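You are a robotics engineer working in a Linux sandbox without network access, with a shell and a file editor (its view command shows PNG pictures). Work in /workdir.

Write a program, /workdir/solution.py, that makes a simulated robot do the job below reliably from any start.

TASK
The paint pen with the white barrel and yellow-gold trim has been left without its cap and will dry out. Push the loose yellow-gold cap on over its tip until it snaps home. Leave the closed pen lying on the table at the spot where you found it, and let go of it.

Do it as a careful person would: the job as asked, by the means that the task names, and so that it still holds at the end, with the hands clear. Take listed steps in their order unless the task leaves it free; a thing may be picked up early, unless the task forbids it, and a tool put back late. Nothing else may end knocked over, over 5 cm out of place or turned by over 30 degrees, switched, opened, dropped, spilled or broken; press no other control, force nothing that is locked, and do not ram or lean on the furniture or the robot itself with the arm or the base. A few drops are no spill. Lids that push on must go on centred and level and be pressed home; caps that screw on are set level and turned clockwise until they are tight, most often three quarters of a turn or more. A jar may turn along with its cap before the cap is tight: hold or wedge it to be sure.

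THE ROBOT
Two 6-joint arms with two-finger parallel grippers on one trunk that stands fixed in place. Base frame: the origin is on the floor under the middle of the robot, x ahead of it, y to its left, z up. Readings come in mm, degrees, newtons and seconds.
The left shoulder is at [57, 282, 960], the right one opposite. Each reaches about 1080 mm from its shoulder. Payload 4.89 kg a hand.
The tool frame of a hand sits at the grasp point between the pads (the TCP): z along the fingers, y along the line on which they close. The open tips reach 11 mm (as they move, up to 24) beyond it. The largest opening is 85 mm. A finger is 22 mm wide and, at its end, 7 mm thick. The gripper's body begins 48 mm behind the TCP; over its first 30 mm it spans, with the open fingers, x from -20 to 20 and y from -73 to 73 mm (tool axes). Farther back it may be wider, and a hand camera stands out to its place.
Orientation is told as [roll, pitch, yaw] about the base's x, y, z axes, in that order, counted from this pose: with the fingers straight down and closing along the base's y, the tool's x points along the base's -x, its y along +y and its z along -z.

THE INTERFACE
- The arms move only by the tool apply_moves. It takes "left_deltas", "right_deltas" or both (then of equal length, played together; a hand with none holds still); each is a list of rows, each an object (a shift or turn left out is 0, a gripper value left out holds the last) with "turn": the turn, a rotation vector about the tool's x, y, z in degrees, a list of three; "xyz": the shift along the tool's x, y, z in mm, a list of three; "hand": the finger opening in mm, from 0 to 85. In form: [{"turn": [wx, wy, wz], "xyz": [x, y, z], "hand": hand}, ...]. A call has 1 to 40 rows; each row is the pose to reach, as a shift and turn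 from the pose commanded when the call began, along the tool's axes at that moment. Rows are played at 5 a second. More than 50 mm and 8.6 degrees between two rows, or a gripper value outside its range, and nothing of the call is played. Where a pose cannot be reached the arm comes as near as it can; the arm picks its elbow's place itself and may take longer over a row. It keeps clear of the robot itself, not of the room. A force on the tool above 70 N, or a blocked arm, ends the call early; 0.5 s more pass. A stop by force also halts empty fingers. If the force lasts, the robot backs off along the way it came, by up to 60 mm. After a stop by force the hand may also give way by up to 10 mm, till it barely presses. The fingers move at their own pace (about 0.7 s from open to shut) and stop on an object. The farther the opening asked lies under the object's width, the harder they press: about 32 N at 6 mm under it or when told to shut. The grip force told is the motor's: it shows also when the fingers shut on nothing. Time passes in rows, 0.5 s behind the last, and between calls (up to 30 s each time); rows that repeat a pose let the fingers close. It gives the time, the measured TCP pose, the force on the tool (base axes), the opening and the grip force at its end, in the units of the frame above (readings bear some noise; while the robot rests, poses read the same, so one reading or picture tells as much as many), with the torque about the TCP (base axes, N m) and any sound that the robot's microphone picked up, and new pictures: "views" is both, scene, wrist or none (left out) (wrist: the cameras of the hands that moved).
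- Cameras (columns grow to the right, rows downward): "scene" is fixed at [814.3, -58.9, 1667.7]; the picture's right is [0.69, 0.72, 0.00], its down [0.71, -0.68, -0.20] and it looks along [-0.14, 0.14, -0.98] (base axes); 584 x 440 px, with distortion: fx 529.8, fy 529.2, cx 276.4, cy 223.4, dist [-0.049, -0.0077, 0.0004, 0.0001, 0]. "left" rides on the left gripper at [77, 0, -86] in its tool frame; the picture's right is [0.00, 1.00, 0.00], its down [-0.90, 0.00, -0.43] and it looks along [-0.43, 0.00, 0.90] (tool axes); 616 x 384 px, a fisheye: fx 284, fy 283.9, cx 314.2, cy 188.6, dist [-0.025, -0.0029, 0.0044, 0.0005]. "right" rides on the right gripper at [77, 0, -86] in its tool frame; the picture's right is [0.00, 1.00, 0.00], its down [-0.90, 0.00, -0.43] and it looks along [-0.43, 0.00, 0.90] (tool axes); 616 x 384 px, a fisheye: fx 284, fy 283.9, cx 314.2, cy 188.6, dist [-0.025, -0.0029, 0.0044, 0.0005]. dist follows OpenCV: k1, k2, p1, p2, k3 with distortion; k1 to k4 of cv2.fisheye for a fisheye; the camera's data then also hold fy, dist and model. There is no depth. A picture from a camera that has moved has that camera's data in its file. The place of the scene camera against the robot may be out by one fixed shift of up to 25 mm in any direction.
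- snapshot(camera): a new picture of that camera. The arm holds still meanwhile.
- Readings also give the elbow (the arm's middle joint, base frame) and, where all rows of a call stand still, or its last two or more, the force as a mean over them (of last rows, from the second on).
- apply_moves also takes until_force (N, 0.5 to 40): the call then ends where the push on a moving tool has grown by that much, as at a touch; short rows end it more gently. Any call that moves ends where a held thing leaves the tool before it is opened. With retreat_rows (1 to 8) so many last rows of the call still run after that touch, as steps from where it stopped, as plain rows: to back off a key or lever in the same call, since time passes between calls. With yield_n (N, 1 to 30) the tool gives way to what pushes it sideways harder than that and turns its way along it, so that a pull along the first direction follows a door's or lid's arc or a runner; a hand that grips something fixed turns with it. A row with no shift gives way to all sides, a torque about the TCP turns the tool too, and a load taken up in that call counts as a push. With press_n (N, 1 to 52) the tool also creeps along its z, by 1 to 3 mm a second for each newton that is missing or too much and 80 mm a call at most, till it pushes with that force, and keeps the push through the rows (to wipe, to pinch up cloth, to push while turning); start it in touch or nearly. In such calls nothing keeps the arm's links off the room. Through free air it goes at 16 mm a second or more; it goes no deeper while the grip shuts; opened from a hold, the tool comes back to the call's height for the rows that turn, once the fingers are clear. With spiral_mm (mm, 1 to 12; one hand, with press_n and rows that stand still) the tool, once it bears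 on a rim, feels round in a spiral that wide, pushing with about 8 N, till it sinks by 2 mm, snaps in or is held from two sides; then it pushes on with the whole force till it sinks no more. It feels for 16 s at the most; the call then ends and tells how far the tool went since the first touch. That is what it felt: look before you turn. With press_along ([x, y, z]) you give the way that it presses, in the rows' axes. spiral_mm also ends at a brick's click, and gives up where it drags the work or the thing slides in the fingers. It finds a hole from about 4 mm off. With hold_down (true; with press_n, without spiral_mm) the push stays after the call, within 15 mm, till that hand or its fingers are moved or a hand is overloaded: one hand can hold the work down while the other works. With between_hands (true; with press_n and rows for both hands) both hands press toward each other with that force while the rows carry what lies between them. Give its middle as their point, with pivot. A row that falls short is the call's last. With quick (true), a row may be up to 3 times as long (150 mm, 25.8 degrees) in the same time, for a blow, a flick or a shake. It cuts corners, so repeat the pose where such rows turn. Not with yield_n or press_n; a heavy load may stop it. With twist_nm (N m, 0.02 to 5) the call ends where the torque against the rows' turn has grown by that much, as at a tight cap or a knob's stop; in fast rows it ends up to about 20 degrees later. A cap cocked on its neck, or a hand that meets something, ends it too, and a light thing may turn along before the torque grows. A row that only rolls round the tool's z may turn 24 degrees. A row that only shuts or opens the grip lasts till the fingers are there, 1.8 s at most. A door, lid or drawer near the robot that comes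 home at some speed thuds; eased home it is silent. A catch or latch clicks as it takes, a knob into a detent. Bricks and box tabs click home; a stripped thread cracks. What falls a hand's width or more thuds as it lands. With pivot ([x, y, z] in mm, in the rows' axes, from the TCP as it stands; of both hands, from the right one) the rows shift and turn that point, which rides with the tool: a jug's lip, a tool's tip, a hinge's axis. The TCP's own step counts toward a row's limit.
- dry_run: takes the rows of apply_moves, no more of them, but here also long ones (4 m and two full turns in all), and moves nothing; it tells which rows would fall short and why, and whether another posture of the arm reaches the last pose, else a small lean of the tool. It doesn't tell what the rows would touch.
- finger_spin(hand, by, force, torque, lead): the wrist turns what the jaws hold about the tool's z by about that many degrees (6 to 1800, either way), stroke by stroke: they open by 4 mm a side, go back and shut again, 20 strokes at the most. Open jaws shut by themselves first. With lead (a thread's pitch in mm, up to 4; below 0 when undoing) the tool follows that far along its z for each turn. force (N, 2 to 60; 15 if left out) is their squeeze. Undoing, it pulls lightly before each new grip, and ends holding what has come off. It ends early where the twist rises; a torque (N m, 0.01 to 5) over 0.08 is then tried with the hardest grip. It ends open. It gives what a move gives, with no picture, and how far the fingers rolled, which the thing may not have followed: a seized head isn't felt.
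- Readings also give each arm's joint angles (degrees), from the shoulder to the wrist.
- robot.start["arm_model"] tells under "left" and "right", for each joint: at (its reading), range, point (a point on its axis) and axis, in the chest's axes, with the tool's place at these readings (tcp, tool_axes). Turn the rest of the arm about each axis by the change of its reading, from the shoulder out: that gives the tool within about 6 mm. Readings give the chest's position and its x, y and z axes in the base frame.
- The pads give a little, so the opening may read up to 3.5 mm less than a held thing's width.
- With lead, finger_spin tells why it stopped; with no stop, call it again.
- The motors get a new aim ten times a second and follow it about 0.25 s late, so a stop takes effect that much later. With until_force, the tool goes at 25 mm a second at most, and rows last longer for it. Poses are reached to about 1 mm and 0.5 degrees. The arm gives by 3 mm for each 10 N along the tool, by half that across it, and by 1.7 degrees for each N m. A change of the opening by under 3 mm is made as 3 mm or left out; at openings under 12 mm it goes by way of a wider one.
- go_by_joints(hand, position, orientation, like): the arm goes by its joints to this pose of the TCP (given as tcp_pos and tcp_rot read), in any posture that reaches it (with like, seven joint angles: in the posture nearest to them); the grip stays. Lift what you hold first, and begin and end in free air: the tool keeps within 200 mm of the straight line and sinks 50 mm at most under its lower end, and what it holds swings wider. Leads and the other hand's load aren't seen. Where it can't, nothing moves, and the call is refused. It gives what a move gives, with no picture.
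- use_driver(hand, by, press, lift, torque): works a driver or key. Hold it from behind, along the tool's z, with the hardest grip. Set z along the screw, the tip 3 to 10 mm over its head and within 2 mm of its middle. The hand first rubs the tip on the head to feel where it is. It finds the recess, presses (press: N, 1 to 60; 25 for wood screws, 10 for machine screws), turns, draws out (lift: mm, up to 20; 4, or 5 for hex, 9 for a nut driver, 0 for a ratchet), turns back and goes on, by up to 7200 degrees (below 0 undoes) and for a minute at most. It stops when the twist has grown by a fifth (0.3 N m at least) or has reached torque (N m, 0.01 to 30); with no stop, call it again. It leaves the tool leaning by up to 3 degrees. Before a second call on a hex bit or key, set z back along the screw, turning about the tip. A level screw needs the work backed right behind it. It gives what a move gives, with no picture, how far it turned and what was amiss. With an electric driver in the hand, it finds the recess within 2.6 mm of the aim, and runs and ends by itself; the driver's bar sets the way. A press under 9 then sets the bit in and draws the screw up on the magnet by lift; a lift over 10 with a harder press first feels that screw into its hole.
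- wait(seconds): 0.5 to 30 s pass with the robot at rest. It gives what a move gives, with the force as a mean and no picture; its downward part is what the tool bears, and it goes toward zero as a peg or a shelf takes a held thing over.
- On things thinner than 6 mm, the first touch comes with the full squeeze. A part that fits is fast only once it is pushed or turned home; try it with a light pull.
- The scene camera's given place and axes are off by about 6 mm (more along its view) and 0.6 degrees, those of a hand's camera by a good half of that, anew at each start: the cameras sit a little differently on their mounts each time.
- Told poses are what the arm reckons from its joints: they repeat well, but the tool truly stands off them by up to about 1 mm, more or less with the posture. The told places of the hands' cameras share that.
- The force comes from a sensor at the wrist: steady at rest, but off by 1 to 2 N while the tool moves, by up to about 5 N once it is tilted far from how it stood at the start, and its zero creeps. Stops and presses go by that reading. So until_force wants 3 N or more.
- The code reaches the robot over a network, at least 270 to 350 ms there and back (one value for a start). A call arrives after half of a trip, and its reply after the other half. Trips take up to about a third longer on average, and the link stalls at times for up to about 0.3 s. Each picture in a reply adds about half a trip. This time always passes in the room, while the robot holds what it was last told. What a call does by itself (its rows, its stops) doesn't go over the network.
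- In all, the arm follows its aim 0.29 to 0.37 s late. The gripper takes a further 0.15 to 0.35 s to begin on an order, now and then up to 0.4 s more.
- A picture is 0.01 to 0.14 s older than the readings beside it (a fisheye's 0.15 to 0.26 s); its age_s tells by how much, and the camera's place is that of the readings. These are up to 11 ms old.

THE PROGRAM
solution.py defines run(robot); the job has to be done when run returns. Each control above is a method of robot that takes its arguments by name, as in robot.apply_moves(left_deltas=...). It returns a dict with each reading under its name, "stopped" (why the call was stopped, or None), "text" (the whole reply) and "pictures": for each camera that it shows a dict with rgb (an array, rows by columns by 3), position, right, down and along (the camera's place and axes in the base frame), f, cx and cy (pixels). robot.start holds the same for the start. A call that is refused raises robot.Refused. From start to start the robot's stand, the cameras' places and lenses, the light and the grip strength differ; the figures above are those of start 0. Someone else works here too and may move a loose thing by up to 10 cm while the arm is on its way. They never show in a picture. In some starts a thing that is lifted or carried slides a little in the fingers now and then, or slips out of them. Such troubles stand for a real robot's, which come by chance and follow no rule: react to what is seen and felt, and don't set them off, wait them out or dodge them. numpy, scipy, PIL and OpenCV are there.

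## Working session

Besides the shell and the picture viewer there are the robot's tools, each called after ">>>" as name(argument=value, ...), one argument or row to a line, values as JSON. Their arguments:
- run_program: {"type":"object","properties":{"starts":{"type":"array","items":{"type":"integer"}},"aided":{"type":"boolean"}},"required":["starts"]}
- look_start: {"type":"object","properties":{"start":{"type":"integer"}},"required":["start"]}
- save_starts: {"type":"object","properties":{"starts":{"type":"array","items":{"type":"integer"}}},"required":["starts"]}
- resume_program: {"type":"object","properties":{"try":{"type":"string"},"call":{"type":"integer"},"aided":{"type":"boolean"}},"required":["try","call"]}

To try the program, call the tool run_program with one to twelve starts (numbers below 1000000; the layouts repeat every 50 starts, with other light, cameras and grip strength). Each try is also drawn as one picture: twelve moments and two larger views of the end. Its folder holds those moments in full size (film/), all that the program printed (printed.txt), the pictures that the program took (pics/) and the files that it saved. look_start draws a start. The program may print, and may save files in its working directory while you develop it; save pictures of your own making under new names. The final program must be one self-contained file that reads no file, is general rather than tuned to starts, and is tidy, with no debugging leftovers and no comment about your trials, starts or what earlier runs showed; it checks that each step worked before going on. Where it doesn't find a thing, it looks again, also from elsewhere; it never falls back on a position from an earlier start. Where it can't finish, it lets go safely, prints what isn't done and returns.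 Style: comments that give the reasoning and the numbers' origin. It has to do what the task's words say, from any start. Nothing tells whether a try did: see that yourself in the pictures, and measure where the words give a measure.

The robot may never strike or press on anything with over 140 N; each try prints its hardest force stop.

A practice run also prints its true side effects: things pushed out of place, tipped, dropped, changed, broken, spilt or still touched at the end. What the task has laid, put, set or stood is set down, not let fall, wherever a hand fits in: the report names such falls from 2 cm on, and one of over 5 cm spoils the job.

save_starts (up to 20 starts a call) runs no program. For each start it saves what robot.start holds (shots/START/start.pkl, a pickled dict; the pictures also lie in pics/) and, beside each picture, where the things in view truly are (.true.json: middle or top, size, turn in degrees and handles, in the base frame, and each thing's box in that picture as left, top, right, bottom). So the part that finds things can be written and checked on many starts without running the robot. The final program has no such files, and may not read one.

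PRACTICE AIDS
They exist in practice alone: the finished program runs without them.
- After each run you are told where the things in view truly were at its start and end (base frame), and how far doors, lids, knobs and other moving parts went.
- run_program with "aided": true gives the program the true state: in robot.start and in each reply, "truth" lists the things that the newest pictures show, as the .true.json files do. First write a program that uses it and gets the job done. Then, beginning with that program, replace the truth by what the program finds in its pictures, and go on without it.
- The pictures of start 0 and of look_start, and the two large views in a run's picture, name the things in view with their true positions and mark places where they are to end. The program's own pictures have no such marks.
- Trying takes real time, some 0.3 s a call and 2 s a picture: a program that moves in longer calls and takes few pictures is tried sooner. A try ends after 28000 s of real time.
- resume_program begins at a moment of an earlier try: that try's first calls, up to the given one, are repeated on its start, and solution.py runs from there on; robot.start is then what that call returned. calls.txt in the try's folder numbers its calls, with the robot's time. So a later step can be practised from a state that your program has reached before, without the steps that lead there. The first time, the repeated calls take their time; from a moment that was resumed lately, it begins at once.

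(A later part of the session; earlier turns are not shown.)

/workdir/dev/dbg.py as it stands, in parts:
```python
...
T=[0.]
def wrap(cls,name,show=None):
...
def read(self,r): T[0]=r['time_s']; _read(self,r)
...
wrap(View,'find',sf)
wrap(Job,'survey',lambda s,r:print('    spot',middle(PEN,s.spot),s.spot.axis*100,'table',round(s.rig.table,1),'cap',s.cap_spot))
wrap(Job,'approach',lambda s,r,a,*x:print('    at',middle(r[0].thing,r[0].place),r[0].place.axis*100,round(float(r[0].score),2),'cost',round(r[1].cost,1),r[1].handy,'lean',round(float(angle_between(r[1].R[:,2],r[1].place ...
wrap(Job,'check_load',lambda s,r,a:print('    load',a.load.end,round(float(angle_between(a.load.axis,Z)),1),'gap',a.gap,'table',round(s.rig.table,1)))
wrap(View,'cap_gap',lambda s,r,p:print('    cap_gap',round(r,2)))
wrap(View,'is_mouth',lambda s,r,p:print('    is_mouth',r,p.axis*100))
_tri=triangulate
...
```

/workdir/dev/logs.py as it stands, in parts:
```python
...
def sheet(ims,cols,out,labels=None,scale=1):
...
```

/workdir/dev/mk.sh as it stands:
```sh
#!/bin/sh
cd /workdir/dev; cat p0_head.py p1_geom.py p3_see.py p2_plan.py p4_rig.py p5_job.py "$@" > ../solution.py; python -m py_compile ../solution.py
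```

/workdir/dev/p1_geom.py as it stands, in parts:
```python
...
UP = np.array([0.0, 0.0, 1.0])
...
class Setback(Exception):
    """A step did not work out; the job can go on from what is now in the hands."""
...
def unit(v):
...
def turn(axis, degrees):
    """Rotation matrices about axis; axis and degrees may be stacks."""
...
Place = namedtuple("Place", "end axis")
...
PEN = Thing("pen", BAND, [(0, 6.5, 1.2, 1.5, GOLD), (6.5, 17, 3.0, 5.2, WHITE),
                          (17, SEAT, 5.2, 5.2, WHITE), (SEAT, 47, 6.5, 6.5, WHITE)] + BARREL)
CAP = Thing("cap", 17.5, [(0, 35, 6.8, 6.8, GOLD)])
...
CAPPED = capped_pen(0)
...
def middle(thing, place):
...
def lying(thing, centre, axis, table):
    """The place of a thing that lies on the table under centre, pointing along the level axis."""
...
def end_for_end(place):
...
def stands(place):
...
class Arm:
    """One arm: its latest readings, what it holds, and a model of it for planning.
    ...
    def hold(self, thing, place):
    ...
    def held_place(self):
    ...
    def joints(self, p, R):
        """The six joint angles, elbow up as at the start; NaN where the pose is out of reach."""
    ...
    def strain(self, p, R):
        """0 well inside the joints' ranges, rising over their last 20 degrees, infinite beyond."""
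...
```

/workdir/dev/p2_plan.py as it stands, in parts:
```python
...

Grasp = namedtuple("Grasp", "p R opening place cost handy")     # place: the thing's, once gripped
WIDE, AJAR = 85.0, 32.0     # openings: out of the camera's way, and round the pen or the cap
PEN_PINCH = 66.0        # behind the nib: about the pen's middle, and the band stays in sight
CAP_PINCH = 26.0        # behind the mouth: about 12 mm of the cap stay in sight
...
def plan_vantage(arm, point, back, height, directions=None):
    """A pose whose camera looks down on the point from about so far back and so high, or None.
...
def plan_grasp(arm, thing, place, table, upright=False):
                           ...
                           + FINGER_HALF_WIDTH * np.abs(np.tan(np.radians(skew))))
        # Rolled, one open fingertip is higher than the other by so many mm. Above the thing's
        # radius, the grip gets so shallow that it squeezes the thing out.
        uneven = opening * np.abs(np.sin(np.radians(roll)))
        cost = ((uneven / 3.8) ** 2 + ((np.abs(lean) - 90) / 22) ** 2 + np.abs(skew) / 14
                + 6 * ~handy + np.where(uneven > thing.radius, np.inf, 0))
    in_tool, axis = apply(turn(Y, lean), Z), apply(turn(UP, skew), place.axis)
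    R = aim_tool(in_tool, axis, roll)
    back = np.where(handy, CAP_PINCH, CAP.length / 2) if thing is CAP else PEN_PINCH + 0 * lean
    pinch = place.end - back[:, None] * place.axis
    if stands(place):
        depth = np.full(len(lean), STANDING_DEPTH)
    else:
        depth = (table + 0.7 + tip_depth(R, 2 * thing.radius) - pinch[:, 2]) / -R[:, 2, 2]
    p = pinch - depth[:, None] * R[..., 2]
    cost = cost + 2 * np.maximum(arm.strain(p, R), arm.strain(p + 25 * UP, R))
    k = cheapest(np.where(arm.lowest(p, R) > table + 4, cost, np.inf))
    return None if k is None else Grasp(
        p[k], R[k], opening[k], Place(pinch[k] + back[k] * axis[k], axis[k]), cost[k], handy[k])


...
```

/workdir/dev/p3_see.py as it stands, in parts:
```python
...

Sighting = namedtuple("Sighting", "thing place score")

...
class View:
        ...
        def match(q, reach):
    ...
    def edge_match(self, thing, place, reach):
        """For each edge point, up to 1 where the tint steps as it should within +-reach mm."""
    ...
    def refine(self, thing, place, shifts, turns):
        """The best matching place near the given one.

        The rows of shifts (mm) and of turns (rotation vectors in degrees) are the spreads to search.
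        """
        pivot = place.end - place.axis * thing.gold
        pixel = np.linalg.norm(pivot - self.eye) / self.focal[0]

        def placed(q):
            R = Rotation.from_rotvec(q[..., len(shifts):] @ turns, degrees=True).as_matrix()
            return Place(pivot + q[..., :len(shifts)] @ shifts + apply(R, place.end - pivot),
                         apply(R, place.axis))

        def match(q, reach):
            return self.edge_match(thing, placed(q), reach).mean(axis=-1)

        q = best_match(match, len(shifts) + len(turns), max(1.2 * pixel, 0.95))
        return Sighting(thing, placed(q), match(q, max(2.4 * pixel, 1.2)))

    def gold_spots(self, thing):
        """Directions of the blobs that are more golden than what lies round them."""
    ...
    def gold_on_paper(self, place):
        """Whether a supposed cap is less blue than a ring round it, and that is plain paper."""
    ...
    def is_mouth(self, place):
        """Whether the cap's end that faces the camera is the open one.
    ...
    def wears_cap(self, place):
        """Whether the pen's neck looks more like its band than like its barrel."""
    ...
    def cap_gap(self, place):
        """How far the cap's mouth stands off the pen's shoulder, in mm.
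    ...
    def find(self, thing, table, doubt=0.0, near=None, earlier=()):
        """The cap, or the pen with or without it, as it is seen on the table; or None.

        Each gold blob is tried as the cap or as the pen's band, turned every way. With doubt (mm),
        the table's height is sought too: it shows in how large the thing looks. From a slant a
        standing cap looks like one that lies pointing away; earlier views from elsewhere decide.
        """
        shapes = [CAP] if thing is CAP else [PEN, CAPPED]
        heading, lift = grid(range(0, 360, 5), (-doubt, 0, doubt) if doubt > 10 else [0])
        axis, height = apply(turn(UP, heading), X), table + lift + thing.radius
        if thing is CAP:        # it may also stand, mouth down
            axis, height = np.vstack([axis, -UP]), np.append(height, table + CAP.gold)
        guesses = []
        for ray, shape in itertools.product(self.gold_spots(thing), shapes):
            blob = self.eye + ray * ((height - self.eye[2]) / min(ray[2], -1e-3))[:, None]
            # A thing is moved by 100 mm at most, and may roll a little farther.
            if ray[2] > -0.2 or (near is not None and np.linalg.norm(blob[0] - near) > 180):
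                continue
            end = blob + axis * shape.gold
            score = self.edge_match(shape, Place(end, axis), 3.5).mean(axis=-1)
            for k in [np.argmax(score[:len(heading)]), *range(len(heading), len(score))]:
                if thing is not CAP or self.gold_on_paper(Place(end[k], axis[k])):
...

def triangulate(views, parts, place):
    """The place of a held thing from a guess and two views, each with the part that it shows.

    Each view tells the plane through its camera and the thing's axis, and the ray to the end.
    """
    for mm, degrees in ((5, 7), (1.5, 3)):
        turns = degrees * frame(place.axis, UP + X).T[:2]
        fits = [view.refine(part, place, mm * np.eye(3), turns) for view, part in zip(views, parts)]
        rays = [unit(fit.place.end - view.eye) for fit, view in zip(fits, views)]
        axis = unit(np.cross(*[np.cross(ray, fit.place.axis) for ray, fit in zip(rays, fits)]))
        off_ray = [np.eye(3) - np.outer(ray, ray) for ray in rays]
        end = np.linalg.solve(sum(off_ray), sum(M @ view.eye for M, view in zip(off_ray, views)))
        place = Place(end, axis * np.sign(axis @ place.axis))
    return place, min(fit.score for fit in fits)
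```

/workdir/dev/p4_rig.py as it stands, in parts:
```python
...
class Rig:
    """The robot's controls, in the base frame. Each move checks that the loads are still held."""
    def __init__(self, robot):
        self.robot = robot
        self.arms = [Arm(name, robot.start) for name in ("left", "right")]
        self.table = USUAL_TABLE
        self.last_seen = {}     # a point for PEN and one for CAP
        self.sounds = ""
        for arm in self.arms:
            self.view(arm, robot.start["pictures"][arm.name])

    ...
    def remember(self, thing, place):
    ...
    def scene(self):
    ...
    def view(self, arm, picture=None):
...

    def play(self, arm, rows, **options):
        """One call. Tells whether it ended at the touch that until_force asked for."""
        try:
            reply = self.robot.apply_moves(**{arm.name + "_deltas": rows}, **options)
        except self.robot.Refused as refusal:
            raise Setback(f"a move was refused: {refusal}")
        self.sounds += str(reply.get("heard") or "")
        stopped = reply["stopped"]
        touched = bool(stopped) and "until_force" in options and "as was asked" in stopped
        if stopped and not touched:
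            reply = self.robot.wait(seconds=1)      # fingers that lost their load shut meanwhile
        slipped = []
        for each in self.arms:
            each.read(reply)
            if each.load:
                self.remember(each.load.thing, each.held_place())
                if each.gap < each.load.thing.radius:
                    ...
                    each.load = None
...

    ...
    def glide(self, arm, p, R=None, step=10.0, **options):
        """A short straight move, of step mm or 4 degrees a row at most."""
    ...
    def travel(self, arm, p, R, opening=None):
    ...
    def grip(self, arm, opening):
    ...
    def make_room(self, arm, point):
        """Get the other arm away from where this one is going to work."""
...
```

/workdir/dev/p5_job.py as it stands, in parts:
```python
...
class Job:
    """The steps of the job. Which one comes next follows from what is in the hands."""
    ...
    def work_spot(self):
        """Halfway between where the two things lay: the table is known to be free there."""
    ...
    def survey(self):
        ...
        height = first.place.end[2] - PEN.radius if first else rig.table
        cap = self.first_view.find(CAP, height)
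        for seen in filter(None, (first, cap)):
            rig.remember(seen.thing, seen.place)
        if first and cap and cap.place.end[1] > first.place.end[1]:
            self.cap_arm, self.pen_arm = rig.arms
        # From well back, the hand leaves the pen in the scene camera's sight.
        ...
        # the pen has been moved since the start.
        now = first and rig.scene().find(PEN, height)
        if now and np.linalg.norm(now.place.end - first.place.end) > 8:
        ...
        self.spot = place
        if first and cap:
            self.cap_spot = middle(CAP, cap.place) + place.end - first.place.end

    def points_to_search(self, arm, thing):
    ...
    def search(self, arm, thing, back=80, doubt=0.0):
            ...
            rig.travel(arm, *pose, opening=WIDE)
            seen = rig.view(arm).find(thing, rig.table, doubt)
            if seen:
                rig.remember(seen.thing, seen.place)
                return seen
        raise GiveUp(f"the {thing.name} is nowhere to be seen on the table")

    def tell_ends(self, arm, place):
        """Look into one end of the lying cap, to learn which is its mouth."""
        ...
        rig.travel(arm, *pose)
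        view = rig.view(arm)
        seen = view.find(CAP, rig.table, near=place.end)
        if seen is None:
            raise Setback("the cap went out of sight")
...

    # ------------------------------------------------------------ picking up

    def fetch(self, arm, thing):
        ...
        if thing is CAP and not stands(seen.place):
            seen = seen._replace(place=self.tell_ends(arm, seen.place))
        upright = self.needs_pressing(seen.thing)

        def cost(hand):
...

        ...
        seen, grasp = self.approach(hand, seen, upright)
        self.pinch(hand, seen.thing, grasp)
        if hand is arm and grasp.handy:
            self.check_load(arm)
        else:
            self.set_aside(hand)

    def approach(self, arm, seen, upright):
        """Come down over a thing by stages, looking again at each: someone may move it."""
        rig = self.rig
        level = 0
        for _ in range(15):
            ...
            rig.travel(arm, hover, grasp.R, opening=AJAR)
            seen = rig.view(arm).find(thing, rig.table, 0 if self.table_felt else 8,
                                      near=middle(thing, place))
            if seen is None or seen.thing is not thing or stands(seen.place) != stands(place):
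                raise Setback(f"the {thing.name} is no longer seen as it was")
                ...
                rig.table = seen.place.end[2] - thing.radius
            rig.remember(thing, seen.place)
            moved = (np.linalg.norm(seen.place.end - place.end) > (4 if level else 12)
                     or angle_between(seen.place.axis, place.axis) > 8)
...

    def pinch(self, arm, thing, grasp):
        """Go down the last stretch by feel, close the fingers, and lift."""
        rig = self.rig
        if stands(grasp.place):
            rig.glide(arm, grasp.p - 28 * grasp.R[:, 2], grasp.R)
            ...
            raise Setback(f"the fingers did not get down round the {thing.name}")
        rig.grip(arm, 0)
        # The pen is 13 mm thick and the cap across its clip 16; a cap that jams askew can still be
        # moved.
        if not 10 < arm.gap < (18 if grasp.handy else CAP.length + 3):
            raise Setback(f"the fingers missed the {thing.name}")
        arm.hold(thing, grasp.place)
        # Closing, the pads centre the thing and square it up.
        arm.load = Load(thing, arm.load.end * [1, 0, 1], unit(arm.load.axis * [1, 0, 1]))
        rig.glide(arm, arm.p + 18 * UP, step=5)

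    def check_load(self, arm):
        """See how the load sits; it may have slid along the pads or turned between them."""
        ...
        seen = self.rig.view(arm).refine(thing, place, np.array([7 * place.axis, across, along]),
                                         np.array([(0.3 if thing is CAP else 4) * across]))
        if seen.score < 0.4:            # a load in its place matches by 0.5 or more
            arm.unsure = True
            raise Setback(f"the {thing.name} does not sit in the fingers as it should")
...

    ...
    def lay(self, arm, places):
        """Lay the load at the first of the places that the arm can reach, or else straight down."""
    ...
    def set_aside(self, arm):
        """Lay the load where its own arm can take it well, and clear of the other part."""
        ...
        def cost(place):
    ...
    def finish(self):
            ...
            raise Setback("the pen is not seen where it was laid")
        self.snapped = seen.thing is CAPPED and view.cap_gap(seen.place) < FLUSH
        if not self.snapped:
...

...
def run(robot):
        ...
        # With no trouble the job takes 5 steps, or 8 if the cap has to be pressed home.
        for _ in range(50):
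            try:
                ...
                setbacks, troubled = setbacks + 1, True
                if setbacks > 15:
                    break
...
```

```bash
cd /workdir/dev; python - <<'EOF'
def sub(f,a,b):
    s=open(f).read(); assert s.count(a)==1,(f,a,s.count(a)); open(f,'w').write(s.replace(a,b))
def block(f,a,b,new):
    s=open(f).read(); i=s.index(a); j=s.index(b,i); open(f,'w').write(s[:i]+new+s[j:])
sub('p3_see.py','"thing place score")','"thing place score view")')
sub('p3_see.py','match(q, max(2.4 * pixel, 1.2)))','match(q, max(2.4 * pixel, 1.2)), self)')
block('p3_see.py','        guesses = []\n','def triangulate','''
        def astray(point):
            return 0.0 if near is None else np.linalg.norm((point - near)[:2])

        guesses = []
        for ray, shape in itertools.product(self.gold_spots(thing), shapes):
            blob = self.eye + ray * ((height - self.eye[2]) / min(ray[2], -1e-3))[:, None]
            if ray[2] > -0.2 or astray(blob[0]) > 220:      # too slanted or too far to be judged
                continue
            end = blob + axis * shape.gold
            score = self.edge_match(shape, Place(end, axis), 3.5).mean(axis=-1)
            for k in [np.argmax(score[:len(heading)]), *range(len(heading), len(score))]:
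                if thing is not CAP or self.gold_on_paper(Place(end[k], axis[k])):
                    guesses.append(Sighting(shape, Place(end[k], axis[k]), score[k], self))
        best, best_merit = None, -np.inf
        for shape, place, *_ in sorted(guesses, key=lambda guess: -guess.score)[:5]:
            sight = middle(shape, place) - self.eye
            shifts = np.array([3 * X, 3 * Y, sight / sight[2] * doubt / 2])
            seen = self.refine(shape, place, shifts, 4 * UP[None])
            # In full sight the pen matches by 0.5 to 0.75 and the cap by 0.65 to 0.95. Right where
            # a thing is expected, less will do: the fingers may hide some of it.
            off = astray(middle(shape, seen.place))
            enough = (0.62 if thing is CAP else 0.45) - 0.12 * (near is not None and off < 25)
            merit = seen.score - off / 500 + sum(
                view.edge_match(shape, seen.place, 3).mean() for view in earlier)
            if seen.score > enough and merit > best_merit:
                best, best_merit = seen, merit
        if best is None or thing is CAP:
            return best
        return best._replace(thing=CAPPED if self.wears_cap(best.place) else PEN)


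''')
sub('p4_rig.py','''        self.sounds = ""
''','''        self.cap_views = []     # the latest ones that showed the cap where it now rests
        self.sounds = ""
''')
sub('p4_rig.py','''    def play(self''','''    def find(self, arm, thing, near, doubt=0.0):
        """Look for a thing on the table with the arm's camera."""
        earlier = self.cap_views if thing is CAP else ()
        seen = self.view(arm).find(thing, self.table, doubt, near, earlier)
        if seen:
            self.remember(thing, seen.place)
            if thing is CAP:
                self.cap_views = self.cap_views[-3:] + [seen.view]
        return seen

    def play(self''')
sub('p2_plan.py','''Grasp = namedtuple("Grasp", "p R opening place cost handy")     # place: the thing's, once gripped
''','''Grasp = namedtuple("Grasp", "p R opening place cost handy swivels")     # place: once gripped
''')
sub('p2_plan.py','''        if thing is CAP:
            handy &= np.abs(skew) <= 15
''','')
sub('p2_plan.py','''    back = np.where(handy, CAP_PINCH, CAP.length / 2) if thing is CAP else PEN_PINCH + 0 * lean
''','''    swivels = np.abs(skew) > 15     # the fingers may jam short of that, so they have to take it anew
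    back = (np.where(handy & ~swivels, CAP_PINCH, CAP.length / 2) if thing is CAP
            else np.full(len(lean), PEN_PINCH))
''')
sub('p2_plan.py','''    cost = cost + 2 * np.maximum(arm.strain(p, R), arm.strain(p + 25 * UP, R))
    k =''','''    cost = cost + 2 * swivels + 2 * np.maximum(arm.strain(p, R), arm.strain(p + 25 * UP, R))
    k =''')
sub('p2_plan.py','''    return None if k is None else Grasp(
        p[k], R[k], opening[k], Place(pinch[k] + back[k] * axis[k], axis[k]), cost[k], handy[k])
''','''    if k is None:
        return None
    gripped = Place(pinch[k] + back[k] * axis[k], axis[k])
    return Grasp(p[k], R[k], opening[k], gripped, cost[k], handy[k], swivels[k])
''')
sub('p5_job.py','''        cap = self.first_view.find(CAP, height)
        for seen in filter(None, (first, cap)):
            rig.remember(seen.thing, seen.place)
        if first and cap and cap.place.end[1] > first.place.end[1]:
''','''        cap = self.first_view.find(CAP, height)
        for seen in filter(None, (first, cap)):
            rig.remember(seen.thing, seen.place)
        if first and cap and cap.place.end[1] > first.place.end[1]:
''')
sub('p5_job.py','''rig.scene().find(PEN, height)''','''rig.scene().find(PEN, height, near=middle(PEN, first.place))''')
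sub('p5_job.py','''        if first and cap:
            self.cap_spot = middle(CAP, cap.place) + place.end - first.place.end
''','')
sub('p5_job.py','''            seen = rig.view(arm).find(thing, rig.table, doubt)
            if seen:
                rig.remember(seen.thing, seen.place)
                return seen
''','''            seen = rig.find(arm, thing, point, doubt)
            if seen:
                return seen
''')
block('p5_job.py','    def tell_ends','    # ------------------------------------------------------------ picking','''    def tell_ends(self, arm, seen):
        """Look into one end of the lying cap, to learn which is its mouth."""
        rig, centre, axis = self.rig, middle(CAP, seen.place), seen.place.axis
        pose = plan_vantage(arm, centre, 90, 100, [axis, -axis])
        if pose is None:
            return seen
        rig.travel(arm, *pose)
        seen = rig.find(arm, CAP, centre)
        if seen is None:
            raise Setback("the cap went out of sight")
        place = seen.place
        if stands(place):
            return seen
        if place.axis @ (seen.view.eye - centre) < 0:
            place = end_for_end(place)
        return seen._replace(place=place if seen.view.is_mouth(place) else end_for_end(place))

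''')
sub('p5_job.py','''            seen = seen._replace(place=self.tell_ends(arm, seen.place))
''','''            seen = self.tell_ends(arm, seen)
''')
sub('p5_job.py','''        self.pinch(hand, seen.thing, grasp)
        if hand is arm and grasp.handy:
            self.check_load(arm)
        else:
            self.set_aside(hand)
''','''        self.pinch(hand, seen.thing, grasp)
        if grasp.swivels:
            rig.let_go(hand)
            return
        self.lift(hand, seen.thing, grasp.place)
        if hand is arm and grasp.handy:
            self.check_load(arm)
        else:
            self.set_aside(hand)
''')
sub('p5_job.py','''            seen = rig.view(arm).find(thing, rig.table, 0 if self.table_felt else 8,
                                      near=middle(thing, place))
''','''            seen = rig.find(arm, thing, middle(thing, place), 0 if self.table_felt else 8)
''')
sub('p5_job.py','''            rig.remember(thing, seen.place)
            moved''','''            moved''')
sub('p5_job.py','''        """Go down the last stretch by feel, close the fingers, and lift."""
        rig = self.rig
''','''        """Go down the last stretch by feel, and close the fingers."""
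        rig = self.rig
        rig.cap_views = []
''')
sub('p5_job.py','''        rig.grip(arm, 0)
        # The pen is 13 mm thick and the cap across its clip 16; a cap that jams askew can still be
        # moved.
        if not 10 < arm.gap < (18 if grasp.handy else CAP.length + 3):
            raise Setback(f"the fingers missed the {thing.name}")
        arm.hold(thing, grasp.place)
''','''        rig.grip(arm, 0)

    def lift(self, arm, thing, place):
        if not 10 < arm.gap < 19:       # the pen is 13 mm thick, the cap across its clip 16
            raise Setback(f"the fingers missed the {thing.name}")
        arm.hold(thing, place)
''')
sub('p5_job.py','''        rig.glide(arm, arm.p + 18 * UP, step=5)
''','''        self.rig.glide(arm, arm.p + 18 * UP, step=5)
''')
sub('p5_job.py','''                                         np.array([(0.3 if thing is CAP else 4) * across]))
        if seen.score < 0.4:            # a load in its place matches by 0.5 or more
''','''                                         np.array([(0.3 if thing is CAP else 4) * across,
                                                   np.cross(across, place.axis)]))
        if seen.score < 0.3:            # half hidden by the fingers, a load matches by 0.4 or more
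''')
sub('p5_job.py','''        view = rig.view(arm)
        seen = view.find(PEN, rig.table, near=middle(PEN, self.spot))
''','''        seen = rig.find(arm, PEN, middle(PEN, self.spot))
''')
sub('p5_job.py','and view.cap_gap(','and seen.view.cap_gap(')
sub('p5_job.py','range(50):','range(90):')
sub('p5_job.py','setbacks > 15','setbacks > 25')
sub('dbg.py',"table',round(s.rig.table,1),'cap',s.cap_spot))","table',round(s.rig.table,1)))")
sub('dbg.py',"wrap(View,'is_mouth',lambda s,r,p:print('    is_mouth',r,p.axis*100))","wrap(View,'is_mouth',lambda s,r,p:print('    is_mouth',r,p.axis*100,'face',round(float(unit(s.eye-p.end)@p.axis),2)))")
open('inj.py','w').write('''

# ---- fault injection (development only): lay the cap and the pen at random places, log views
LOG=[]; TRUTH={}; RNG=[None]
def read2(self,r,_r=Arm.read):
    _r(self,r)
Arm.read=read2
_view=Rig.view
def view2(self,arm,picture=None):
    if picture is None:
        r=self.robot.snapshot(camera=arm.name); picture=r['pictures'][arm.name]
        import inspect
        v=_view(self,arm,picture)
        LOG.append(dict(pic=picture,shift=v.eye-picture['position'],truth=r.get('truth'),who=[f.function for f in inspect.stack()[1:7]],p=arm.p,R=arm.R,table=self.table,
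                        load=arm.load and (arm.load.thing.name,arm.load.end,arm.load.axis),laid=dict(TRUTH),t=T[0]))
        return v
    return _view(self,arm,picture)
Rig.view=view2
COUNT={'cap':CAPS,'pen':PENS}
_step=Job.step
def step(self):
    if RNG[0] is None: RNG[0]=np.random.default_rng(int(abs(self.pen_arm.home[0][0])*10)+SEED)
    g=RNG[0]
    for arm,n in ((self.pen_arm,'pen'),(self.cap_arm,'cap')):
        if arm.load and arm.load.thing.name==n and COUNT[n]>0:
            COUNT[n]-=1; th=arm.load.thing
            base=middle(PEN,self.spot) if n=='pen' else self.work_spot()-40*Y
            c=base+np.append(g.uniform(-60,80,2)*[1,1],0); ax=turn(UP,g.uniform(0,360))@X
            print('INJECT lay',n,c,ax*100)
            self.rig.make_room(arm,c)
            _hp=[None]; lg=self.rig.let_go
            def let_go(a): _hp[0]=a.held_place(); lg(a)
            self.rig.let_go=let_go
            try: self.lay(arm,[lying(th,c,turn(UP,d)@ax,self.rig.table) for d in (0,30,-30,60,-60,90,180)])
            finally: del self.rig.let_go
            TRUTH[n]=_hp[0].axis; print('   laid',middle(th,_hp[0]),_hp[0].axis*100)
            return False
    return _step(self)
Job.step=step
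_run=run
def run(robot):
    try: _run(robot)
    finally: pickle.dump(LOG,open('log.pkl','wb'))
''')
EOF
echo "CAPS,PENS,SEED=4,0,0" > cfg.py; ./mk.sh dbg.py cfg.py inj.py
```

```text
(no output)
```

>>> run_program(
  starts=[0,3,7,8,9,12],
  aided=true,
)

```text
start 0: the program ran to its end; ended at 335 s after 160 calls; force stops 0; side effects: none; picture: runs/013_start0/film.png
truly, at the start (base frame, mm): paint pen middle [871.0, 113.0, 766.0], turned -1.0 degrees; pen cap middle [880.0, -99.0, 777.0], turned -90.0 degrees
truly, at the end (base frame, mm): paint pen middle [866.0, 111.0, 767.0], turned 1.0 degrees; pen cap middle [865.0, 165.0, 767.0], turned 0.0 degrees
truly, parts that move: brayer roller turns from 0 (shut) to 360 (open) degrees: 0.3 at the start, 0.3 to 0.3 on the way, 0.3 at the end; sepia ink pad lid turns from 0 (shut) to 170 (open) degrees: -0 at the start, -0 to -0 on the way, -0 at the end; heat tool switch slides from 0 (shut) to 12 (open) mm: 0 at the start, 0 to 0 on the way, 0 at the end
[0] survey
    spot [868.5 112.6 769.5] [ -0.1 100.    0. ] table 763.0
[3] fetch left pen
    at [872.  112.6 766. ] [  1. 100.   0.] 0.66 cost 0.0 True lean 90 roll 0 skew 0 table 759.5
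    load [65.3 -0.3 20.7] 89.9 gap 12.5 table 760.9
[29] fetch right cap
    at [877.4 -99.8 778.4] [   0.    0. -100.] 0.7 cost 0.0 True lean 35 roll 0 skew 0 table 760.9
    load [14.1 -1.  36.9] 35.0 gap 16.0 table 760.9
INJECT lay cap [918.2   6.1 760.9] [ 39.7 -91.8   0. ]
   laid [918.3   6.5 773.5] [ 80.3 -59.7  -0.4]
[69] fetch right cap
[76] tell_ends right
    is_mouth False [-78.8  61.6  -0. ] face 0.5
    at [919.    3.1 767.7] [ 80.7 -59.   -0. ] 0.73 cost 0.9 True lean 75 roll -5 skew 0 table 760.9
    load [25.4 -0.3 29.6] 75.1 gap 14.0 table 760.9
INJECT lay cap [845.9  36.5 760.9] [ 79.7 -60.4   0. ]
   laid [845.7  36.2 766.1] [ 79.6 -60.6   0.1]
[117] fetch right cap
[123] tell_ends right
    is_mouth False [-81.8  57.5  -0. ] face 0.58
    at [846.6  36.8 767.7] [ 80.7 -59.1  -0. ] 0.85 cost 0.1 True lean 85 roll 0 skew 0 table 760.9
    load [25.7 -1.3 21.7] 84.8 gap 16.0 table 760.9
INJECT lay cap [815.2 -75.6 760.9] [71.6 69.9  0. ]
   laid [815.3 -75.4 766.5] [71.8 69.6  0. ]
[177] fetch right cap
[185] tell_ends right
    is_mouth False [-70.  -71.4   0. ] face 0.58
    at [815.8 -75.3 767.7] [71.4 70.  -0. ] 0.75 cost 0.0 True lean 90 roll 0 skew 0 table 760.9
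    load [25.7 -0.7 18.4] 89.6 gap 15.5 table 760.9
INJECT lay cap [913.1  -9.1 760.9] [-88.4 -46.8   0. ]
   laid [912.4  -8.5 769.9] [-52.9 -84.9  -0.2]
[233] fetch right cap
[235] tell_ends right
    is_mouth True [-50.  -86.6   0. ] face 0.57
    at [912.1  -8.2 767.7] [-49.5 -86.9  -0. ] 0.94 cost 0.5 True lean 105 roll 0 skew 0 table 760.9
    load [24.   0.5 14.7] 105.2 gap 14.0 table 760.9
[258] join
    tri pen 1.3mm 0.4deg 0.40;    tri cap 2.0mm 1.7deg 0.72
    tri pen 0.9mm 0.3deg 0.34;    tri cap 0.4mm 1.1deg 0.72
 (25.8 7|1) (26.0 11|1) (26.1 16|2) (26.3 20|2) (27.0 25|3*) (26.7 4|2*) (26.9 -1|3*)  snapped True snap
[305] finish
    load [66.9  0.5 19.1] 90.5 gap 12.5 table 760.9
[309] put_back left
    cap_gap 0.03
Done: the cap is snapped home and the pen lies where it was found.

start 3: the program ran to its end; ended at 361 s after 185 calls; force stops 0; side effects: none; picture: runs/013_start3/film.png
truly, at the start (base frame, mm): paint pen middle [921.0, 113.0, 766.0], turned -1.0 degrees; pen cap middle [930.0, -99.0, 777.0], turned -90.0 degrees
truly, at the end (base frame, mm): paint pen middle [921.0, 113.0, 767.0], turned -1.0 degrees; pen cap middle [921.0, 166.0, 767.0], turned -2.0 degrees
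truly, parts that move: brayer roller turns from 0 (shut) to 360 (open) degrees: 0.3 at the start, 0.3 to 0.3 on the way, 0.3 at the end; sepia ink pad lid turns from 0 (shut) to 170 (open) degrees: -0 at the start, -0 to -0 on the way, -0 at the end; heat tool switch slides from 0 (shut) to 12 (open) mm: 0 at the start, 0 to 0 on the way, 0 at the end
.    0. ] 0.7 cost 0.1 True lean 95 roll 3 skew 0 table 758.3
    load [65.8 -0.2 16.8] 95.2 gap 12.9 table 760.2
[30] fetch right cap
    at [928.8 -98.4 777.7] [   0.    0. -100.] 0.74 cost 0.0 True lean 35 roll 0 skew 0 table 760.2
    load [14.9 -0.6 36.7] 34.9 gap 16.1 table 760.2
INJECT lay cap [941.2 -73.9 760.2] [-26.5 -96.4   0. ]
   laid [940.8 -74.6 774.3] [ 70.4 -71.    0.2]
[68] fetch right cap
[75] tell_ends right
    is_mouth False [-69.   72.4   0. ] face 0.52
    at [942.2 -80.1 767. ] [ 70.6 -70.8   0. ] 0.74 cost 0.6 True lean 80 roll -5 skew 0 table 760.2
    load [25.2  0.5 27.5] 80.1 gap 14.0 table 760.2
INJECT lay cap [870.5 -91.5 760.2] [-99.4 -11.    0. ]
   laid [869.8 -91.6 765.9] [-99.4 -10.8  -0.3]
[120] fetch right cap
[123] tell_ends right
    is_mouth True [-99.2 -12.7   0. ] face 0.58
    at [869.1 -90.3 767. ] [-99.4 -11.2   0. ] 0.81 cost 0.0 True lean 90 roll 0 skew 0 table 760.2
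    load [26.4  0.3 18.3] 90.0 gap 15.7 table 760.2
INJECT lay cap [972.  -78.3 760.2] [-99.1  13.3   0. ]
   laid [971.9 -78.1 772.4] [-99.2  12.9  -0.1]
[155] fetch right cap
[158] tell_ends right
    is_mouth True [-99.4  11.1   0. ] face 0.59
    at [972.3 -72.3 767. ] [-99.5  10.1  -0. ] 0.85 cost 0.9 True lean 110 roll 3 skew 0 table 760.2
    load [25.2  0.5 14.1] 110.1 gap 14.0 table 760.2
INJECT lay cap [982.2 -52.5 760.2] [-96.3  26.9   0. ]
   laid [982.1 -52.3 766.7] [-96.2  27.2  -0.3]
[192] fetch right cap
[194] tell_ends right
    is_mouth True [-97.1  23.9  -0. ] face 0.52
    at [982.4 -51.4 767. ] [-96.6  25.9  -0. ] 0.85 cost 2.0 True lean 110 roll 8 skew 0 table 760.2
    load [25.2  0.5 15.8] 110.2 gap 14.0 table 760.2
[217] join
    tri pen 2.0mm 1.6deg 0.28;Setback: the pen is not seen where the fingers should hold it.
[232] recover
[232] put_down left
[242] fetch left pen
    at [873.7 -52.2 766.7] [96.6 25.7  0. ] 0.63 cost 0.3 True lean 80 roll 3 skew 0 table 760.2
    load [63.3  0.3 34.5] 79.9 gap 12.9 table 760.2
[280] join
    tri pen 2.5mm 1.4deg 0.35;    tri cap 1.8mm 4.3deg 0.78
    tri pen 1.0mm 2.2deg 0.31;    tri cap 0.5mm 4.4deg 0.78
    tri pen 1.1mm 2.3deg 0.35;    tri cap 0.7mm 1.9deg 0.76
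    tri pen 0.4mm 0.7deg 0.32;    tri cap 0.8mm 2.2deg 0.79
 (25.4 7|2) (25.9 12|1) (26.3 16|2) (27.1 20|3*) (26.8 3|2*) (27.1 -1|3*)  snapped True snap
[330] finish
    load [64.5 -0.7 31.5] 80.9 gap 12.9 table 760.2
[334] put_back left
    cap_gap 0.05
Done: the cap is snapped home and the pen lies where it was found.

start 7: the program ran to its end; ended at 412 s after 209 calls; force stops 0; side effects: none; picture: runs/013_start7/film.png
truly, at the start (base frame, mm): paint pen middle [971.0, 113.0, 766.0], turned -1.0 degrees; pen cap middle [980.0, -99.0, 777.0], turned -90.0 degrees
truly, at the end (base frame, mm): paint pen middle [971.0, 110.0, 767.0], turned -1.0 degrees; pen cap middle [972.0, 164.0, 768.0], turned 0.0 degrees
truly, parts that move: brayer roller turns from 0 (shut) to 360 (open) degrees: 0.3 at the start, 0.3 to 0.3 on the way, 0.3 at the end; sepia ink pad lid turns from 0 (shut) to 170 (open) degrees: -0 at the start, -0 to -0 on the way, -0 at the end
e 759.1
INJECT lay cap [974.7  -7.1 759.1] [-10.1 -99.5   0. ]
   laid [974.4  -6.7 776.4] [ 81.4 -58.1  -0.2]
[67] fetch right cap
[74] tell_ends right
    is_mouth False [-78.6  61.9  -0. ] face 0.63
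    at [973.6  -8.7 765.9] [ 79.6 -60.5   0. ] 0.87 cost 3.1 True lean 70 roll -13 skew 0 table 759.1
    load [23.2  0.9 36.2] 69.7 gap 14.0 table 759.1
INJECT lay cap [1008.7  -44.1  759.1] [   1.7 -100.     0. ]
Setback: the cap slipped out of the fingers.
[108] recover
[111] fetch right cap
[117] tell_ends right
    is_mouth False [-66.9  74.4   0. ] face 0.7
    at [1005.   -31.1  765.9] [ 65.5 -75.6  -0. ] 0.88 cost 6.5 True lean 60 roll -13 skew 15 table 759.1
Setback: the fingers missed the cap.
[144] recover
[148] fetch right cap
[156] tell_ends right
    is_mouth False [-49.5  86.9   0. ] face 0.79
    at [1007.6  -35.7  765.9] [ 47.5 -88.    0. ] 0.89 cost 10.6 True lean 55 roll -10 skew 30 table 759.1
[188] fetch right cap
[196] tell_ends right
    is_mouth False [-83.5  55.1  -0. ] face 0.61
    at [1009.9  -37.1  765.9] [ 84.  -54.2  -0. ] 0.9 cost 4.1 True lean 55 roll -3 skew 15 table 759.1
    load [22.1  1.4 41.7] 55.0 gap 14.0 table 759.1
INJECT lay cap [931.7 -48.9 759.1] [ 19.6 -98.1   0. ]
   laid [931.7 -48.4 768.3] [ 19.5 -98.1  -0.3]
[237] fetch right cap
[242] tell_ends right
    is_mouth True [ 15.4 -98.8   0. ] face 0.5
    at [932.9 -47.  765.9] [ 15.3 -98.8   0. ] 0.89 cost 1.1 True lean 100 roll -8 skew 0 table 759.1
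    load [26.   1.1 20.4] 100.0 gap 13.6 table 759.1
INJECT lay cap [1031.9   31.4  759.1] [-78.7  61.7   0. ]
   laid [932.5 -46.8 764.6] [ 13.8 -99.   -0.2]
[274] fetch right cap
[278] tell_ends right
    is_mouth True [ 13.7 -99.1   0. ] face 0.5
    at [933.5 -47.4 765.9] [ 12.9 -99.2  -0. ] 0.83 cost 1.0 True lean 100 roll -8 skew 0 table 759.1
    load [24.3  1.4 20.7] 100.0 gap 14.0 table 759.1
[302] join
Setback: the pen slipped out of the fingers.
[312] recover
[315] fetch left pen
    at [934.5 159.8 765.6] [-99.9  -4.2   0. ] 0.55 cost 0.1 True lean 95 roll 0 skew 0 table 759.1
    load [64.8 -0.2 15.6] 94.6 gap 12.9 table 759.1
[342] join
    tri pen 2.9mm 0.6deg 0.40;    tri cap 4.6mm 3.1deg 0.69
    tri pen 0.2mm 0.0deg 0.41;    tri cap 0.7mm 0.7deg 0.69
 (25.8 7|3) (26.2 13|4) (27.2 17|4*) (27.1 -0|3*) (27.1 -3|3*)  snapped True snap
[381] finish
    load [65.8  0.4 14.1] 95.0 gap 12.9 table 759.1
[384] put_back left
    cap_gap -0.3
Done: the cap is snapped home and the pen lies where it was found.

start 8: the program ran to its end; ended at 371 s after 195 calls; force stops 0; side effects: none; picture: runs/013_start8/film.png
truly, at the start (base frame, mm): paint pen middle [921.0, 113.0, 766.0], turned -1.0 degrees; pen cap middle [930.0, -99.0, 777.0], turned -90.0 degrees
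truly, at the end (base frame, mm): paint pen middle [920.0, 112.0, 767.0], turned 179.0 degrees; pen cap middle [920.0, 166.0, 767.0], turned -1.0 degrees
truly, parts that move: brayer roller turns from 0 (shut) to 360 (open) degrees: 0.3 at the start, 0.3 to 0.3 on the way, 0.3 at the end; sepia ink pad lid turns from 0 (shut) to 170 (open) degrees: -0 at the start, -0 to -0 on the way, -0 at the end
 True lean 35 roll 0 skew 0 table 760.5
    load [13.9 -1.5 36.6] 34.7 gap 15.9 table 760.5
INJECT lay cap [878.3 -22.8 760.5] [-21.2 -97.7   0. ]
Setback: the cap slipped out of the fingers.
[57] recover
[61] fetch right cap
[63] tell_ends right
    is_mouth False [-96.  -27.9  -0. ] face 0.6
    at [907.  -95.8 767.3] [95.7 28.9  0. ] 0.86 cost 1.5 True lean 85 roll 0 skew 15 table 760.5
    load [26.1 -1.1 21.2] 85.1 gap 13.6 table 760.5
INJECT lay cap [875.5 -49.3 760.5] [29.6 95.5  0. ]
   laid [876.  -48.6 766. ] [30.2 95.3 -0.6]
[102] fetch right cap
[109] tell_ends right
    is_mouth False [-32.9 -94.4   0. ] face 0.6
    at [877.9 -47.5 767.3] [31.4 95.  -0. ] 0.8 cost 0.0 True lean 90 roll 0 skew 0 table 760.5
    load [25.3 -0.9 18.6] 89.9 gap 13.6 table 760.5
INJECT lay cap [929.8  12.5 760.5] [56.7 82.4  0. ]
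   laid [930.1  12.3 766.7] [56.6 82.4 -0.5]
[151] fetch right cap
[159] tell_ends right
    is_mouth False [-72.5 -68.9  -0. ] face 0.6
    at [924.9   1.  767.3] [71.5 69.9 -0. ] 0.9 cost 0.5 True lean 75 roll 0 skew 0 table 760.5
    load [25.9 -0.  27.4] 75.4 gap 15.7 table 760.5
INJECT lay cap [908.2  40.4 760.5] [45.5 89.1  0. ]
   laid [908.   40.6 766.6] [45.6 89.   0.4]
[198] fetch right cap
[206] tell_ends right
    is_mouth False [-49.3 -87.   -0. ] face 0.6
    at [907.9  40.7 767.3] [47.5 88.   0. ] 0.88 cost 0.5 True lean 75 roll 0 skew 0 table 760.5
    load [24.5 -1.  27.7] 75.3 gap 13.9 table 760.5
[235] join
    tri pen 0.9mm 1.2deg 0.36;    tri cap 1.9mm 0.9deg 0.82
    tri pen 0.3mm 0.5deg 0.38;    tri cap 0.3mm 0.8deg 0.83
 (25.7 6|2) (25.6 10|3) (25.6 16|3) (26.6 20|5*) (26.6 2|2*) (26.2 -2|3*)  snapped True snap
[280] finish
    load [67.2  0.4 15.9] 95.0 gap 12.5 table 760.5
[284] put_back left
Setback: the capped pen slipped out of the fingers.
[294] recover
[298] fetch left pen
    at [909.3  40.7 767. ] [-91.8 -39.7   0. ] 0.56 cost 0.3 True lean 100 roll 0 skew 0 table 760.5
    load [65.3  0.4  9.8] 99.6 gap 12.8 table 760.5
[321] finish
    load [65.2  0.3 10.2] 99.5 gap 12.8 table 760.5
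[321] put_back left
Setback: the capped pen slipped out of the fingers.
[328] recover
[332] fetch left pen
    at [914.   92.5 767. ] [-60.8  79.4   0. ] 0.66 cost 0.1 True lean 95 roll 0 skew 0 table 760.5
    load [66.2  0.3 13.6] 95.1 gap 12.8 table 760.5
[355] finish
    load [66.2  0.3 13.7] 95.0 gap 12.8 table 760.5
[355] put_back left
    cap_gap -0.12
Done: the cap is snapped home and the pen lies where it was found.

start 9: the program ran to its end; ended at 316 s after 184 calls; force stops 0; side effects: none; picture: runs/013_start9/film.png
truly, at the start (base frame, mm): paint pen middle [921.0, 63.0, 766.0], turned -1.0 degrees; pen cap middle [930.0, -149.0, 777.0], turned -90.0 degrees
truly, at the end (base frame, mm): paint pen middle [919.0, 62.0, 767.0], turned 1.0 degrees
truly, parts that move: brayer roller turns from 0 (shut) to 360 (open) degrees: 0.3 at the start, 0.3 to 0.3 on the way, 0.3 at the end; sepia ink pad lid turns from 0 (shut) to 170 (open) degrees: -0 at the start, -0 to -0 on the way, -0 at the end; heat tool switch slides from 0 (shut) to 12 (open) mm: 0 at the start, 0 to 0 on the way, 0 at the end
.  -149.3  778. ] [   0.    0. -100.] 0.74 cost 0.0 True lean 35 roll 0 skew 0 table 760.5
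    load [14.3 -0.1 36.4] 35.0 gap 16.1 table 760.5
INJECT lay cap [887.7 -47.7 760.5] [ 42.2 -90.6   0. ]
   laid [887.1 -47.8 775.2] [ 42.1 -90.7   0.1]
[67] fetch right cap
[72] tell_ends right
    is_mouth False [-42.4  90.6  -0. ] face 0.59
    at [884.9 -48.6 767.3] [ 41.7 -90.9   0. ] 0.88 cost 0.1 True lean 90 roll -3 skew 0 table 760.5
    load [25.6 -0.7 21.2] 89.9 gap 14.0 table 760.5
INJECT lay cap [904.6  -4.1 760.5] [-25.8 -96.6   0. ]
   laid [904.5  -4.6 765.8] [-25.4 -96.7  -0.2]
[116] fetch right cap
[119] tell_ends right
    is_mouth True [-27.2 -96.2   0. ] face 0.6
    at [904.   -5.2 767.3] [-28.3 -95.9   0. ] 0.93 cost 0.5 True lean 100 roll -5 skew 0 table 760.5
    load [24.5 -0.3 16.8] 99.9 gap 14.0 table 760.5
INJECT lay cap [ 874.6 -141.5  760.5] [-93.5 -35.4   0. ]
   laid [ 875.4 -141.6  766.5] [-93.5 -35.4   0. ]
[152] fetch right cap
[154] tell_ends right
    is_mouth True [-93.8 -34.6   0. ] face 0.6
    at [ 874.2 -141.7  767.3] [-93.8 -34.8  -0. ] 0.92 cost 0.0 True lean 90 roll 0 skew 0 table 760.5
    load [25.6 -0.1 19.6] 89.8 gap 14.0 table 760.5
INJECT lay cap [888.8 -36.  760.5] [-99.9  -4.2   0. ]
   laid [888.8 -36.  766. ] [-99.9  -4.5   0.2]
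[185] fetch right cap
[187] tell_ends right
    is_mouth True [-100.    -2.9   -0. ] face 0.6
    find cap None
Setback: the cap is no longer seen as it was.
[197] recover
[201] fetch right cap
[203] tell_ends right
    is_mouth True [-100.   -2.   -0.] face 0.6
    find cap None
Setback: the cap is no longer seen as it was.
[213] recover
[217] fetch right cap
[219] tell_ends right
    is_mouth True [-100.    -2.2    0. ] face 0.6
    find cap None
Setback: the cap is no longer seen as it was.
[229] recover
[233] fetch right cap
[235] tell_ends right
    is_mouth True [-100.    -1.8    0. ] face 0.6
    at [888.7 -36.3 767.3] [-100.    -2.3    0. ] 0.89 cost 0.1 True lean 95 roll 0 skew 0 table 760.5
    load [26.7 -0.4 16.8] 95.2 gap 15.6 table 760.5
[257] join
    tri pen 0.5mm 1.2deg 0.39;    tri cap 1.2mm 4.6deg 0.73
    tri pen 0.3mm 0.9deg 0.36;    tri cap 0.5mm 2.2deg 0.65
    tri pen 0.2mm 0.4deg 0.36;    tri cap 0.4mm 0.5deg 0.64
 (25.6 6|3) (25.6 12|3) (26.5 16|5*) (26.3 0|3*) (26.6 -4|3*)  snapped True snap
[295] finish
    load [67.   0.6 14.6] 95.7 gap 12.7 table 760.5
[299] put_back left
    cap_gap -0.26
Done: the cap is snapped home and the pen lies where it was found.

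start 12: the program ran to its end; ended at 185 s after 82 calls; force stops 0; side effects: none; picture: runs/013_start12/film.png
truly, at the start (base frame, mm): paint pen middle [971.0, 113.0, 766.0], turned -1.0 degrees; pen cap middle [980.0, -99.0, 777.0], turned -90.0 degrees
truly, at the end (base frame, mm): paint pen middle [970.0, 115.0, 766.0], turned 0.0 degrees
truly, parts that move: brayer roller turns from 0 (shut) to 360 (open) degrees: 0.3 at the start, 0.3 to 0.3 on the way, 0.3 at the end; sepia ink pad lid turns from 0 (shut) to 170 (open) degrees: -0 at the start, -0 to -0 on the way, -0 at the end; heat tool switch slides from 0 (shut) to 12 (open) mm: 0 at the start, 0 to 0 on the way, 0 at the end
[0] survey
    spot [971.4 113.8 766.2] [  2.7 100.    0. ] table 759.7
[4] fetch left pen
    at [972.4 111.9 764.3] [  2.1 100.    0. ] 0.68 cost 1.5 True lean 100 roll 10 skew 0 table 757.8
    load [64.7  1.4 14.9] 99.7 gap 12.7 table 760.0
[29] fetch right cap
    at [978.1 -98.4 777.5] [   0.    0. -100.] 0.69 cost 0.0 True lean 35 roll 0 skew 0 table 760.0
    load [13.8 -1.  36.6] 35.0 gap 16.0 table 760.0
INJECT lay cap [1014.2   -7.6  760. ] [88.7 46.1  0. ]
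   laid [1014.2   -7.5  774.1] [88.8 46.  -0. ]
[69] fetch right cap
[78] tell_ends right
    is_mouth False [-88.4 -46.7   0. ] face 0.72
    at [1014.7  -13.1  766.8] [88.9 45.8  0. ] 0.91 cost 3.3 True lean 60 roll 3 skew 15 table 760.0
    load [24.5  0.1 37.4] 60.2 gap 14.0 table 760.0
INJECT lay cap [1051.3  -89.8  760. ] [ 40.6 -91.4   0. ]
   laid [1050.8  -90.   772.7] [ 40.5 -91.4  -0.5]
[128] fetch right cap
[134] tell_ends right
Setback: the right arm fell short.
[138] recover
[138] fetch right cap
[143] tell_ends right
Setback: the right arm fell short.
[147] recover
[147] fetch right cap
[151] tell_ends right
Setback: the right arm fell short.
[156] recover
[156] fetch right cap
[160] tell_ends right
    is_mouth False [-39.7  91.8   0. ] face 0.85
Not done: the pen is not capped, because the cap lies out of reach.
[170] put_back left
```

```bash
cd /workdir/dev; cat > t26.py <<'EOF'
exec(open('p1_geom.py').read()+open('p3_see.py').read()+open('p2_plan.py').read())
from logs import sheet
import pickle,sys
np.set_printoptions(precision=2,suppress=True)
def LG(run,s): return pickle.load(open(f'/workdir/runs/{run}_start{s}/log.pkl','rb'))
if __name__=='__main__':
    ims=[];lab=[]
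    for x in LG('013',9):
        if 190<x['t']<198: ims.append(x['pic']['rgb']); lab.append(f"9 {x['t']} {x['who'][1]}")
    for s,a,b in((3,217,233),(3,280,300),(9,257,272)):
        for x in [x for x in LG('013',s) if a<x['t']<b and x['who'][0]=='line_up' or a<x['t']<b and x['who'][1]=='line_up'][:2]: ims.append(x['pic']['rgb']); lab.append(f"{s} {x['t']} {x['who'][0]}")
    sheet(ims,3,'/tmp/a.png',lab)
    L=LG('013',12)
    for x in L[-5:]: print(x['t'],x['who'][:3],x['p'],Arm('right',pickle.load(open('/workdir/shots/12/start.pkl','rb'))).joints(x['p'],x['R']))
    A=Arm('right',pickle.load(open('/workdir/shots/12/start.pkl','rb'))); A.p,A.R=L[-3]['p'],L[-3]['R']
    ax=unit([40.5,-91.4,0]); p,R=plan_vantage(A,np.array([1050.8,-90,767]),90,100,[ax,-ax]); print(p,R,A.joints(p,R))
EOF
python t26.py
```

```text
133.8 ['find', 'search', 'fetch'] [ 993.3 -109.7  909.2] [  9.5   64.92  34.28 126.6   85.72  -7.81]
142.6 ['find', 'search', 'fetch'] [1000.1 -106.8  911.4] [  9.73  66.86  30.   124.13  86.27  -7.96]
151.3 ['find', 'search', 'fetch'] [1000.8 -107.3  909.9] [  9.62  66.83  30.42 124.78  85.96  -7.51]
160.1 ['find', 'search', 'fetch'] [1001.3 -106.4  909.3] [  9.68  67.26  29.49 123.98  85.99  -7.93]
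164.9 ['find', 'tell_ends', 'g'] [880.2  71.1 893.1] [ 34.92  82.28  12.71 116.13 146.08  63.42]
[910.55  32.35 885.86] [[-0.4   0.66  0.64]
 [ 0.35  0.75 -0.55]
 [-0.84 -0.   -0.54]] [ 31.64  82.02  14.67 121.72 143.71  59.92]
```

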